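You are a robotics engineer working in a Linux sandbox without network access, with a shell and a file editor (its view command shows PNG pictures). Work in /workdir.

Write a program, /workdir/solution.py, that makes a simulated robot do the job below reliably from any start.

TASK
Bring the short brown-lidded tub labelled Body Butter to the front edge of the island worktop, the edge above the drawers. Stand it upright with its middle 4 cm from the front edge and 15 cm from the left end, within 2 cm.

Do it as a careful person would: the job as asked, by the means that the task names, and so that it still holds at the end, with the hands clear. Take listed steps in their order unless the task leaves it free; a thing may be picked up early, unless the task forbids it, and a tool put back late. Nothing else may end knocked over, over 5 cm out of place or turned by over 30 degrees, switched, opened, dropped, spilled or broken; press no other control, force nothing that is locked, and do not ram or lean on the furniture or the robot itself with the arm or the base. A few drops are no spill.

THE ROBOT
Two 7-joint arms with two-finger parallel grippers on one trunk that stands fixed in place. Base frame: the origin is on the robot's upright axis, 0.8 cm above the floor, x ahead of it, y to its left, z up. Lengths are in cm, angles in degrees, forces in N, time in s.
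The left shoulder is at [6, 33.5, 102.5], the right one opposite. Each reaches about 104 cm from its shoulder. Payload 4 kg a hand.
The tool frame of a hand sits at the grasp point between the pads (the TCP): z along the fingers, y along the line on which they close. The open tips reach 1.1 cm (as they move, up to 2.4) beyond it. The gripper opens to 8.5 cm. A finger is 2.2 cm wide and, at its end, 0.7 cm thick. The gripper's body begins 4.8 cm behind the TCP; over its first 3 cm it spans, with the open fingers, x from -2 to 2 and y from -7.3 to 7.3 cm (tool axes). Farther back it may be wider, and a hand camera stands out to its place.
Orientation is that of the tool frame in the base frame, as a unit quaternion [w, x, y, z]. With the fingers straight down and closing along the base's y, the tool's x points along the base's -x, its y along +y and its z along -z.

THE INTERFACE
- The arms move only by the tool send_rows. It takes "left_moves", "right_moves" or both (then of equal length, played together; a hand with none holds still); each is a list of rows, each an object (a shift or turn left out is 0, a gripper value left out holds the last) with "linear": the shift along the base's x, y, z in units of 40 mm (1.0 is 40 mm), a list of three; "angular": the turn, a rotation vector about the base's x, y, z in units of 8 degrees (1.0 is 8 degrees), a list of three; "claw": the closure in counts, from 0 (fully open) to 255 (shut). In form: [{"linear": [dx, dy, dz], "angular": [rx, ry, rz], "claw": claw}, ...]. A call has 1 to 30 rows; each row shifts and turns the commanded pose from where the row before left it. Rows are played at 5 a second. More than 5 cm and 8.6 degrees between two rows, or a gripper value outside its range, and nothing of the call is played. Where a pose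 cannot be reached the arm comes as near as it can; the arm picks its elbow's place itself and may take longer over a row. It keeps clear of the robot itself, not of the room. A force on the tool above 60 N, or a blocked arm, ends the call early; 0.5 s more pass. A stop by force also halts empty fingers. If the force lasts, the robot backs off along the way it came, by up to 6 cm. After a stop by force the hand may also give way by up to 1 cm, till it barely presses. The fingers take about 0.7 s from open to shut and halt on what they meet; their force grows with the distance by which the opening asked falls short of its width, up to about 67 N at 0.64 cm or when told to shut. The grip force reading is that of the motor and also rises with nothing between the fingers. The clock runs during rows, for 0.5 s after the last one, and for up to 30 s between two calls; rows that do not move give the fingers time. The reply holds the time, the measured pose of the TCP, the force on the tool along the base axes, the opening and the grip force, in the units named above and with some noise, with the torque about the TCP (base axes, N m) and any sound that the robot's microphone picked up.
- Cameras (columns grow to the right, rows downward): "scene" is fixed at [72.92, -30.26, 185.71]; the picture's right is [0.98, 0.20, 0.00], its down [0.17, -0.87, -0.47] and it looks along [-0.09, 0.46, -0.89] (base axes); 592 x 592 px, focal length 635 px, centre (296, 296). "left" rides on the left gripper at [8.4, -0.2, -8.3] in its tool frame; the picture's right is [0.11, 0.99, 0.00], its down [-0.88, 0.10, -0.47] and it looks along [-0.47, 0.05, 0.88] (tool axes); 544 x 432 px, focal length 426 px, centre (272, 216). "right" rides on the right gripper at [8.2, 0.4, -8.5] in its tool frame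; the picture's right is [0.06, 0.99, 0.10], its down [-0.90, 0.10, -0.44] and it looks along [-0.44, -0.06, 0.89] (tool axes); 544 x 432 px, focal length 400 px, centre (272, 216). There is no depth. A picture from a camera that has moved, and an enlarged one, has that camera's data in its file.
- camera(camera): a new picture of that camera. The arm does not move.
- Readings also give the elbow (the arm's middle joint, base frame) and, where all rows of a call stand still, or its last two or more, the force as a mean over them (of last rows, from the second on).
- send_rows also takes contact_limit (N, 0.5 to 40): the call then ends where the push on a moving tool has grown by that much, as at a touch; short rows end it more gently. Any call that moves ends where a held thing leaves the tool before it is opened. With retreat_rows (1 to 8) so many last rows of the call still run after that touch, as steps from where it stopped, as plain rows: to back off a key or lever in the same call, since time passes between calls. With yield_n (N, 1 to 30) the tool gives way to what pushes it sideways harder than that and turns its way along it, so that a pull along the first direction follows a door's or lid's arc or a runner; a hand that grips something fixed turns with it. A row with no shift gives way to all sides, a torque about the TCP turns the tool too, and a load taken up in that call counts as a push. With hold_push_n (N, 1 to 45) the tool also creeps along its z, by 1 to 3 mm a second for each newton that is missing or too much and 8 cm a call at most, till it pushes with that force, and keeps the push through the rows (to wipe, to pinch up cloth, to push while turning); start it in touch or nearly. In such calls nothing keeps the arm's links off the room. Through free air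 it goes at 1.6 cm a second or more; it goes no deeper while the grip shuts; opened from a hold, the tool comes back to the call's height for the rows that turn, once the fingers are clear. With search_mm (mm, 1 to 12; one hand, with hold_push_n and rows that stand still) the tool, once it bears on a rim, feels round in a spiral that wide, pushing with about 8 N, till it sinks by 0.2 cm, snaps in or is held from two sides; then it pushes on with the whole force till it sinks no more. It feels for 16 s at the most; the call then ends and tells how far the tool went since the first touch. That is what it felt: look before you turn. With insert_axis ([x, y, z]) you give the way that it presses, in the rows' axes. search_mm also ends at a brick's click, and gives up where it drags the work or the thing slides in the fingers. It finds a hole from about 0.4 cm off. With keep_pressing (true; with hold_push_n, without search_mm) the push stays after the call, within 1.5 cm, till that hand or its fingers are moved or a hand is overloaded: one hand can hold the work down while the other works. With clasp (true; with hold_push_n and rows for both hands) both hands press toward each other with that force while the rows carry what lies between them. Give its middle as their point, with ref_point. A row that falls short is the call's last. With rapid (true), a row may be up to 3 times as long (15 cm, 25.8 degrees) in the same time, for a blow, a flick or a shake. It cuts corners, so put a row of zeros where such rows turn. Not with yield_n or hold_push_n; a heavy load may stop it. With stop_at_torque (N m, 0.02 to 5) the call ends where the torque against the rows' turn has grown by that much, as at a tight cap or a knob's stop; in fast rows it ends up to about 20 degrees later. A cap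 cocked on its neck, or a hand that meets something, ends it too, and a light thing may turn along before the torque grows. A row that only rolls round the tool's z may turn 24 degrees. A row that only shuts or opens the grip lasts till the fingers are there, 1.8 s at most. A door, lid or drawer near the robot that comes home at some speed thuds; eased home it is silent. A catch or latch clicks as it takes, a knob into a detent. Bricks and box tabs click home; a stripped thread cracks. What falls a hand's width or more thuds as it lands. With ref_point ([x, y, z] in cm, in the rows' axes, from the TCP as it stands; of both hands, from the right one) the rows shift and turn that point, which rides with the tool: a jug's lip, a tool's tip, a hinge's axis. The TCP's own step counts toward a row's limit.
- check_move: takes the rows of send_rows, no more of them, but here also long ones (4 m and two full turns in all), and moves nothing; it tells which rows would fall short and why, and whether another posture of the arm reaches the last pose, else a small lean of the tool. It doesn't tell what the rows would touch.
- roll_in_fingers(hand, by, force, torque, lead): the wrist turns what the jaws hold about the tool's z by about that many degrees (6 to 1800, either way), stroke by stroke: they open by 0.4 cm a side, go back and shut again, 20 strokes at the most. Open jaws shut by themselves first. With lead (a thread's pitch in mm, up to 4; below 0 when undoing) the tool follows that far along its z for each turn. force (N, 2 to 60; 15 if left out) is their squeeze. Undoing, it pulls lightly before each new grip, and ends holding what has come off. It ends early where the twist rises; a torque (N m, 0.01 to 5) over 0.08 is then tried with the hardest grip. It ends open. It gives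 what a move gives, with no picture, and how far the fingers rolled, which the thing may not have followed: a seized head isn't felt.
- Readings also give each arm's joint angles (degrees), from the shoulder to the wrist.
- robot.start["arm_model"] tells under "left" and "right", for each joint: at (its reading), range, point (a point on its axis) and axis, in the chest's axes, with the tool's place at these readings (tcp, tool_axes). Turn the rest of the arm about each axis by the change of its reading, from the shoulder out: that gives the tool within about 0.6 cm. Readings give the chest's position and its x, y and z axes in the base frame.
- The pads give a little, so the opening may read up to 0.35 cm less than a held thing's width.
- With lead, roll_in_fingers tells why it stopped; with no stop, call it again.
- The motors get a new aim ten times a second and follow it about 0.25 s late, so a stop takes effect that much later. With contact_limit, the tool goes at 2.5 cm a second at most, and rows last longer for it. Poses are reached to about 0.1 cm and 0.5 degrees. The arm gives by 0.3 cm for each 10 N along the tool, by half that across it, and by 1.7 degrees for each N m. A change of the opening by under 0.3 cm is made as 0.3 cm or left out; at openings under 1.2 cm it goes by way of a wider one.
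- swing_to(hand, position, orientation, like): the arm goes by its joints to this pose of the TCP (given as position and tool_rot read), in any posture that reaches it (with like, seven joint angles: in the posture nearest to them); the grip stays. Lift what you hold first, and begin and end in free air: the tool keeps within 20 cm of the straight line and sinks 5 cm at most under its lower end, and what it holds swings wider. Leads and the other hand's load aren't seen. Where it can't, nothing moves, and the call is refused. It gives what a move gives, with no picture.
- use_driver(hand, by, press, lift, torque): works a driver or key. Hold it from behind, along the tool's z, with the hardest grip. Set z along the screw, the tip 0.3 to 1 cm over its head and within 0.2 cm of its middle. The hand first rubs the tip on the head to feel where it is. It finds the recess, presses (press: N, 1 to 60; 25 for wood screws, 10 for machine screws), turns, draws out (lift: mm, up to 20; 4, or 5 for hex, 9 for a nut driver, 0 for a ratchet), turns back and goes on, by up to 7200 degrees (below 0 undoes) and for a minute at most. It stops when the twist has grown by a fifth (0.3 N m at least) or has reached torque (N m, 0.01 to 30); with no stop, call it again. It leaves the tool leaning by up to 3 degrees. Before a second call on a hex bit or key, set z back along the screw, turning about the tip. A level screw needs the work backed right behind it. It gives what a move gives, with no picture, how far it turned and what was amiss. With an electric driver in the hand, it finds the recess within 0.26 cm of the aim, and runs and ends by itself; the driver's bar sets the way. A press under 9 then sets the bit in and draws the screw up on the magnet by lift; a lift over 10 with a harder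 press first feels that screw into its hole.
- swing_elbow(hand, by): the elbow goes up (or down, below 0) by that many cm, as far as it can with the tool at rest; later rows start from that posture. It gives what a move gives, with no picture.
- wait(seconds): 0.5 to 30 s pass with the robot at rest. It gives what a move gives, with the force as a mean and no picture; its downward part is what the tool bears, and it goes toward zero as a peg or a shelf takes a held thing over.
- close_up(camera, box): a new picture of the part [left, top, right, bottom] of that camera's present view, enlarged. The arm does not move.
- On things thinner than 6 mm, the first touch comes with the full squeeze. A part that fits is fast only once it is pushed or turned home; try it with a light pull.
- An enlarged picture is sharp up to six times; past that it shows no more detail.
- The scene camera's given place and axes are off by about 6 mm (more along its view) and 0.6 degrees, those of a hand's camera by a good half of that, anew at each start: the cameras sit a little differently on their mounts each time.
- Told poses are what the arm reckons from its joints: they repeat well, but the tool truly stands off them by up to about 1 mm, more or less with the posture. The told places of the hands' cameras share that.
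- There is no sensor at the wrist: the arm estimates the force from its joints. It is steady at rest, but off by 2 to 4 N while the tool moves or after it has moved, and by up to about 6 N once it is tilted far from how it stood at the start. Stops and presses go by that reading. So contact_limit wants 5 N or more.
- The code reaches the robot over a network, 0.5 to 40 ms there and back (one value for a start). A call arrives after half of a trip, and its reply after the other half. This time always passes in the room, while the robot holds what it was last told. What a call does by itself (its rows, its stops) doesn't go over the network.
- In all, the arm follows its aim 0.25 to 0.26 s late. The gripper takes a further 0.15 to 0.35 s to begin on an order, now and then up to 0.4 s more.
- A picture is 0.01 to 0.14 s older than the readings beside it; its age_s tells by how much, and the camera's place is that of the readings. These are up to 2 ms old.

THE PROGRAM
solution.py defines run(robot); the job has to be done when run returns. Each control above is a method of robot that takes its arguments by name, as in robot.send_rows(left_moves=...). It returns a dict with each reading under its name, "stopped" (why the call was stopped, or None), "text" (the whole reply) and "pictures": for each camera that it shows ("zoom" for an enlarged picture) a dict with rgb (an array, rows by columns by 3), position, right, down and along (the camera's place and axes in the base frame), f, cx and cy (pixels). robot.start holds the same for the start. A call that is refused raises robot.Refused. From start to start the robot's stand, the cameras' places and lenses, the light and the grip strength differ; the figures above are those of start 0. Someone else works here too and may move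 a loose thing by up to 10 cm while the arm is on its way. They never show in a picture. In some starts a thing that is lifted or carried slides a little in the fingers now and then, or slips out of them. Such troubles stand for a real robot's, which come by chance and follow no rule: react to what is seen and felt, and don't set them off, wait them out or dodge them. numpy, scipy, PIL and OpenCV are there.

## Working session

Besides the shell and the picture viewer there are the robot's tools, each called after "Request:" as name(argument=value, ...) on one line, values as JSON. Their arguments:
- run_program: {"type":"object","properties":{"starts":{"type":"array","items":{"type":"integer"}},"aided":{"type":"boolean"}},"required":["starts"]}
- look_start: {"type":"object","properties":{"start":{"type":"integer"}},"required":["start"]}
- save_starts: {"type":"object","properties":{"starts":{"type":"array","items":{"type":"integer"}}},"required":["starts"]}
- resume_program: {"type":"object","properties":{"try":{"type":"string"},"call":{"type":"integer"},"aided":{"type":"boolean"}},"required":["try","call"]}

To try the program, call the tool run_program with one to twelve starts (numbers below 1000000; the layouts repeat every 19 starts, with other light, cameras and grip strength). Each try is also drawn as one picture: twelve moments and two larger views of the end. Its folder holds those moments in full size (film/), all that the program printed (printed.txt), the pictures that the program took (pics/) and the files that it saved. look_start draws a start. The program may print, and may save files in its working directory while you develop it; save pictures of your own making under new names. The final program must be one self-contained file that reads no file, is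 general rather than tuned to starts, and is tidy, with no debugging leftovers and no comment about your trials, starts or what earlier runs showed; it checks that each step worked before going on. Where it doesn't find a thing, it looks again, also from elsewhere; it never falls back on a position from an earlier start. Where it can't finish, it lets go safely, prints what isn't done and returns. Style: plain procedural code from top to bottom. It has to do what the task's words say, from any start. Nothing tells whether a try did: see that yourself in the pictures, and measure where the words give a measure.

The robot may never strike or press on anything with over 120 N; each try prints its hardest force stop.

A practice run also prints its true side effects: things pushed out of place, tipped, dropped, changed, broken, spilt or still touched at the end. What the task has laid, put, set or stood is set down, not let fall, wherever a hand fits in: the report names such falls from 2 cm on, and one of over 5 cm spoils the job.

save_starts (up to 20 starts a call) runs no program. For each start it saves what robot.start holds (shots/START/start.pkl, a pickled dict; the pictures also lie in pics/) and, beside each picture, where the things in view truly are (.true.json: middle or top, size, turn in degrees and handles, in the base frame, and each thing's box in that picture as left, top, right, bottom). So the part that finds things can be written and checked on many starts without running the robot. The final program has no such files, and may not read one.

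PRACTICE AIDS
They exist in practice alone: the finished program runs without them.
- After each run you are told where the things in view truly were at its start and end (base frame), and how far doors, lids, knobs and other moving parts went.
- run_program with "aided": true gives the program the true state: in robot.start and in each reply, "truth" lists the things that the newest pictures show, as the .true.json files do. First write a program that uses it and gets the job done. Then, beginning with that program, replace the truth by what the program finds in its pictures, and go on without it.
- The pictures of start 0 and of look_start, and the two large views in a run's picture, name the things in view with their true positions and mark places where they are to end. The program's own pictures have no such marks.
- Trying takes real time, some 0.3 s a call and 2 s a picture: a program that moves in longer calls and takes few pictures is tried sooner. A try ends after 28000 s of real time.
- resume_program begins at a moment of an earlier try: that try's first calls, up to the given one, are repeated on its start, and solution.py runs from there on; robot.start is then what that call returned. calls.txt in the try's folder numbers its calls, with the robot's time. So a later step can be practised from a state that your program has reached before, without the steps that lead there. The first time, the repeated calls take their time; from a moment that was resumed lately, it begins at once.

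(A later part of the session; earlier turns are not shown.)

View /workdir/dev/ends_013.png

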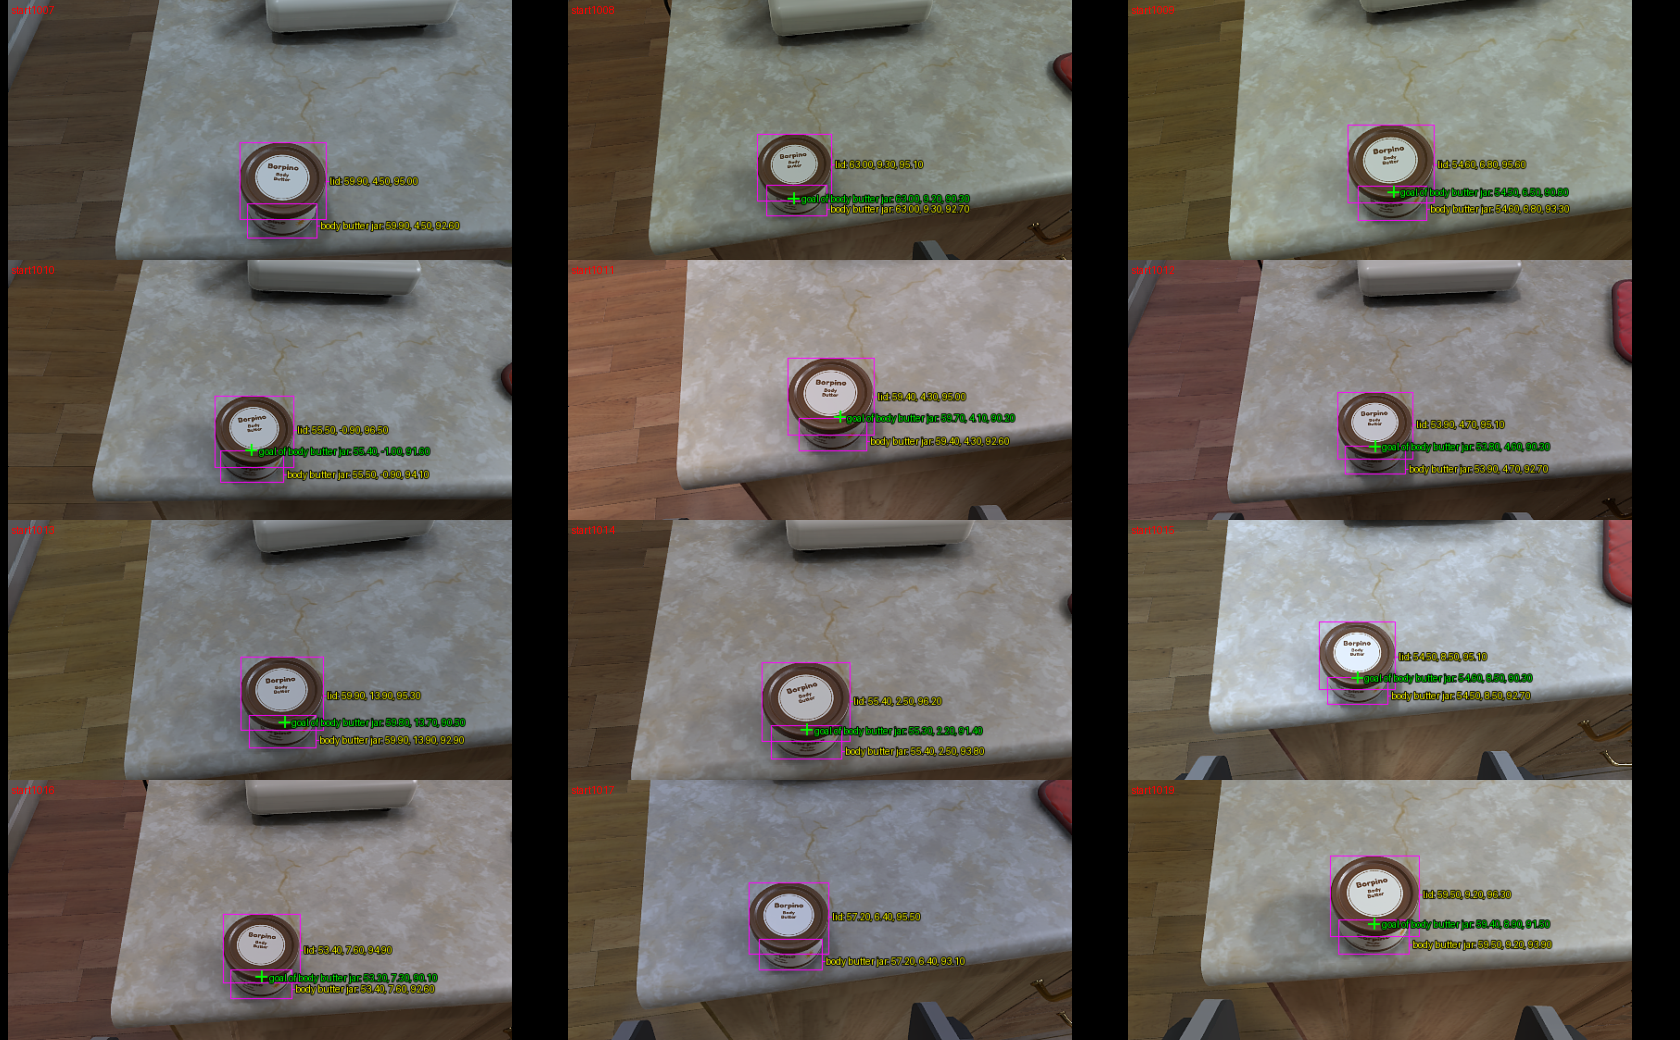

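View /workdir/dev/ends_014.png

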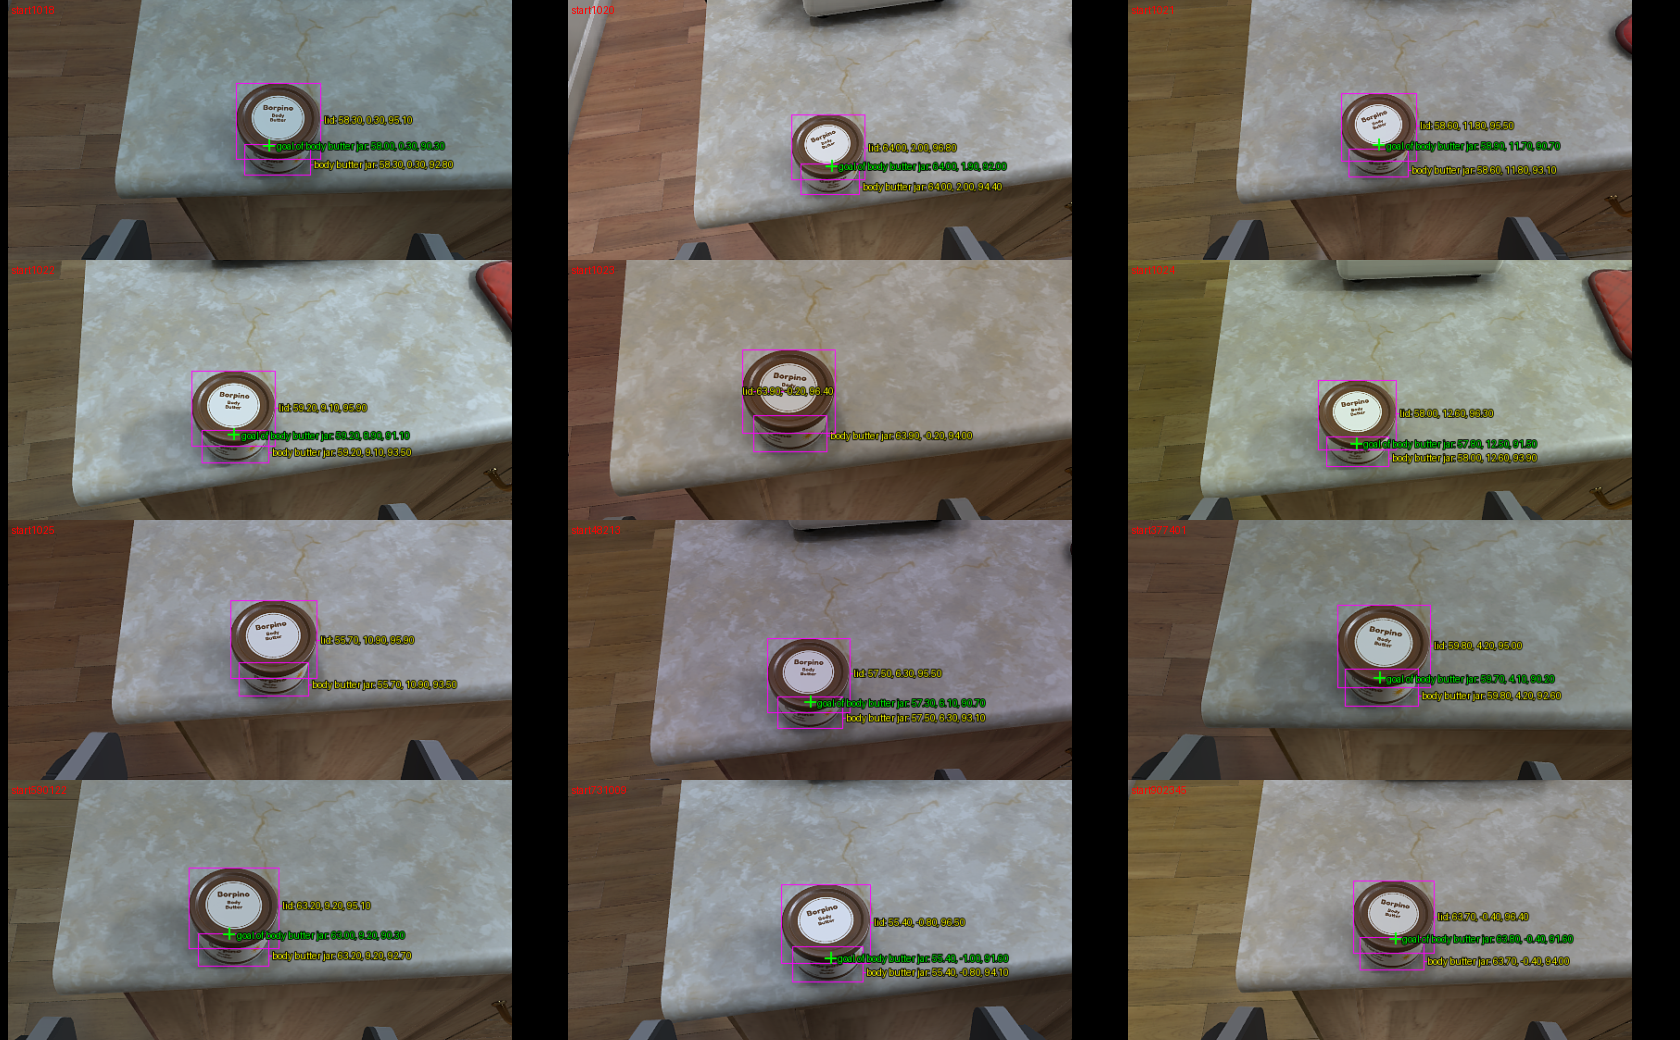

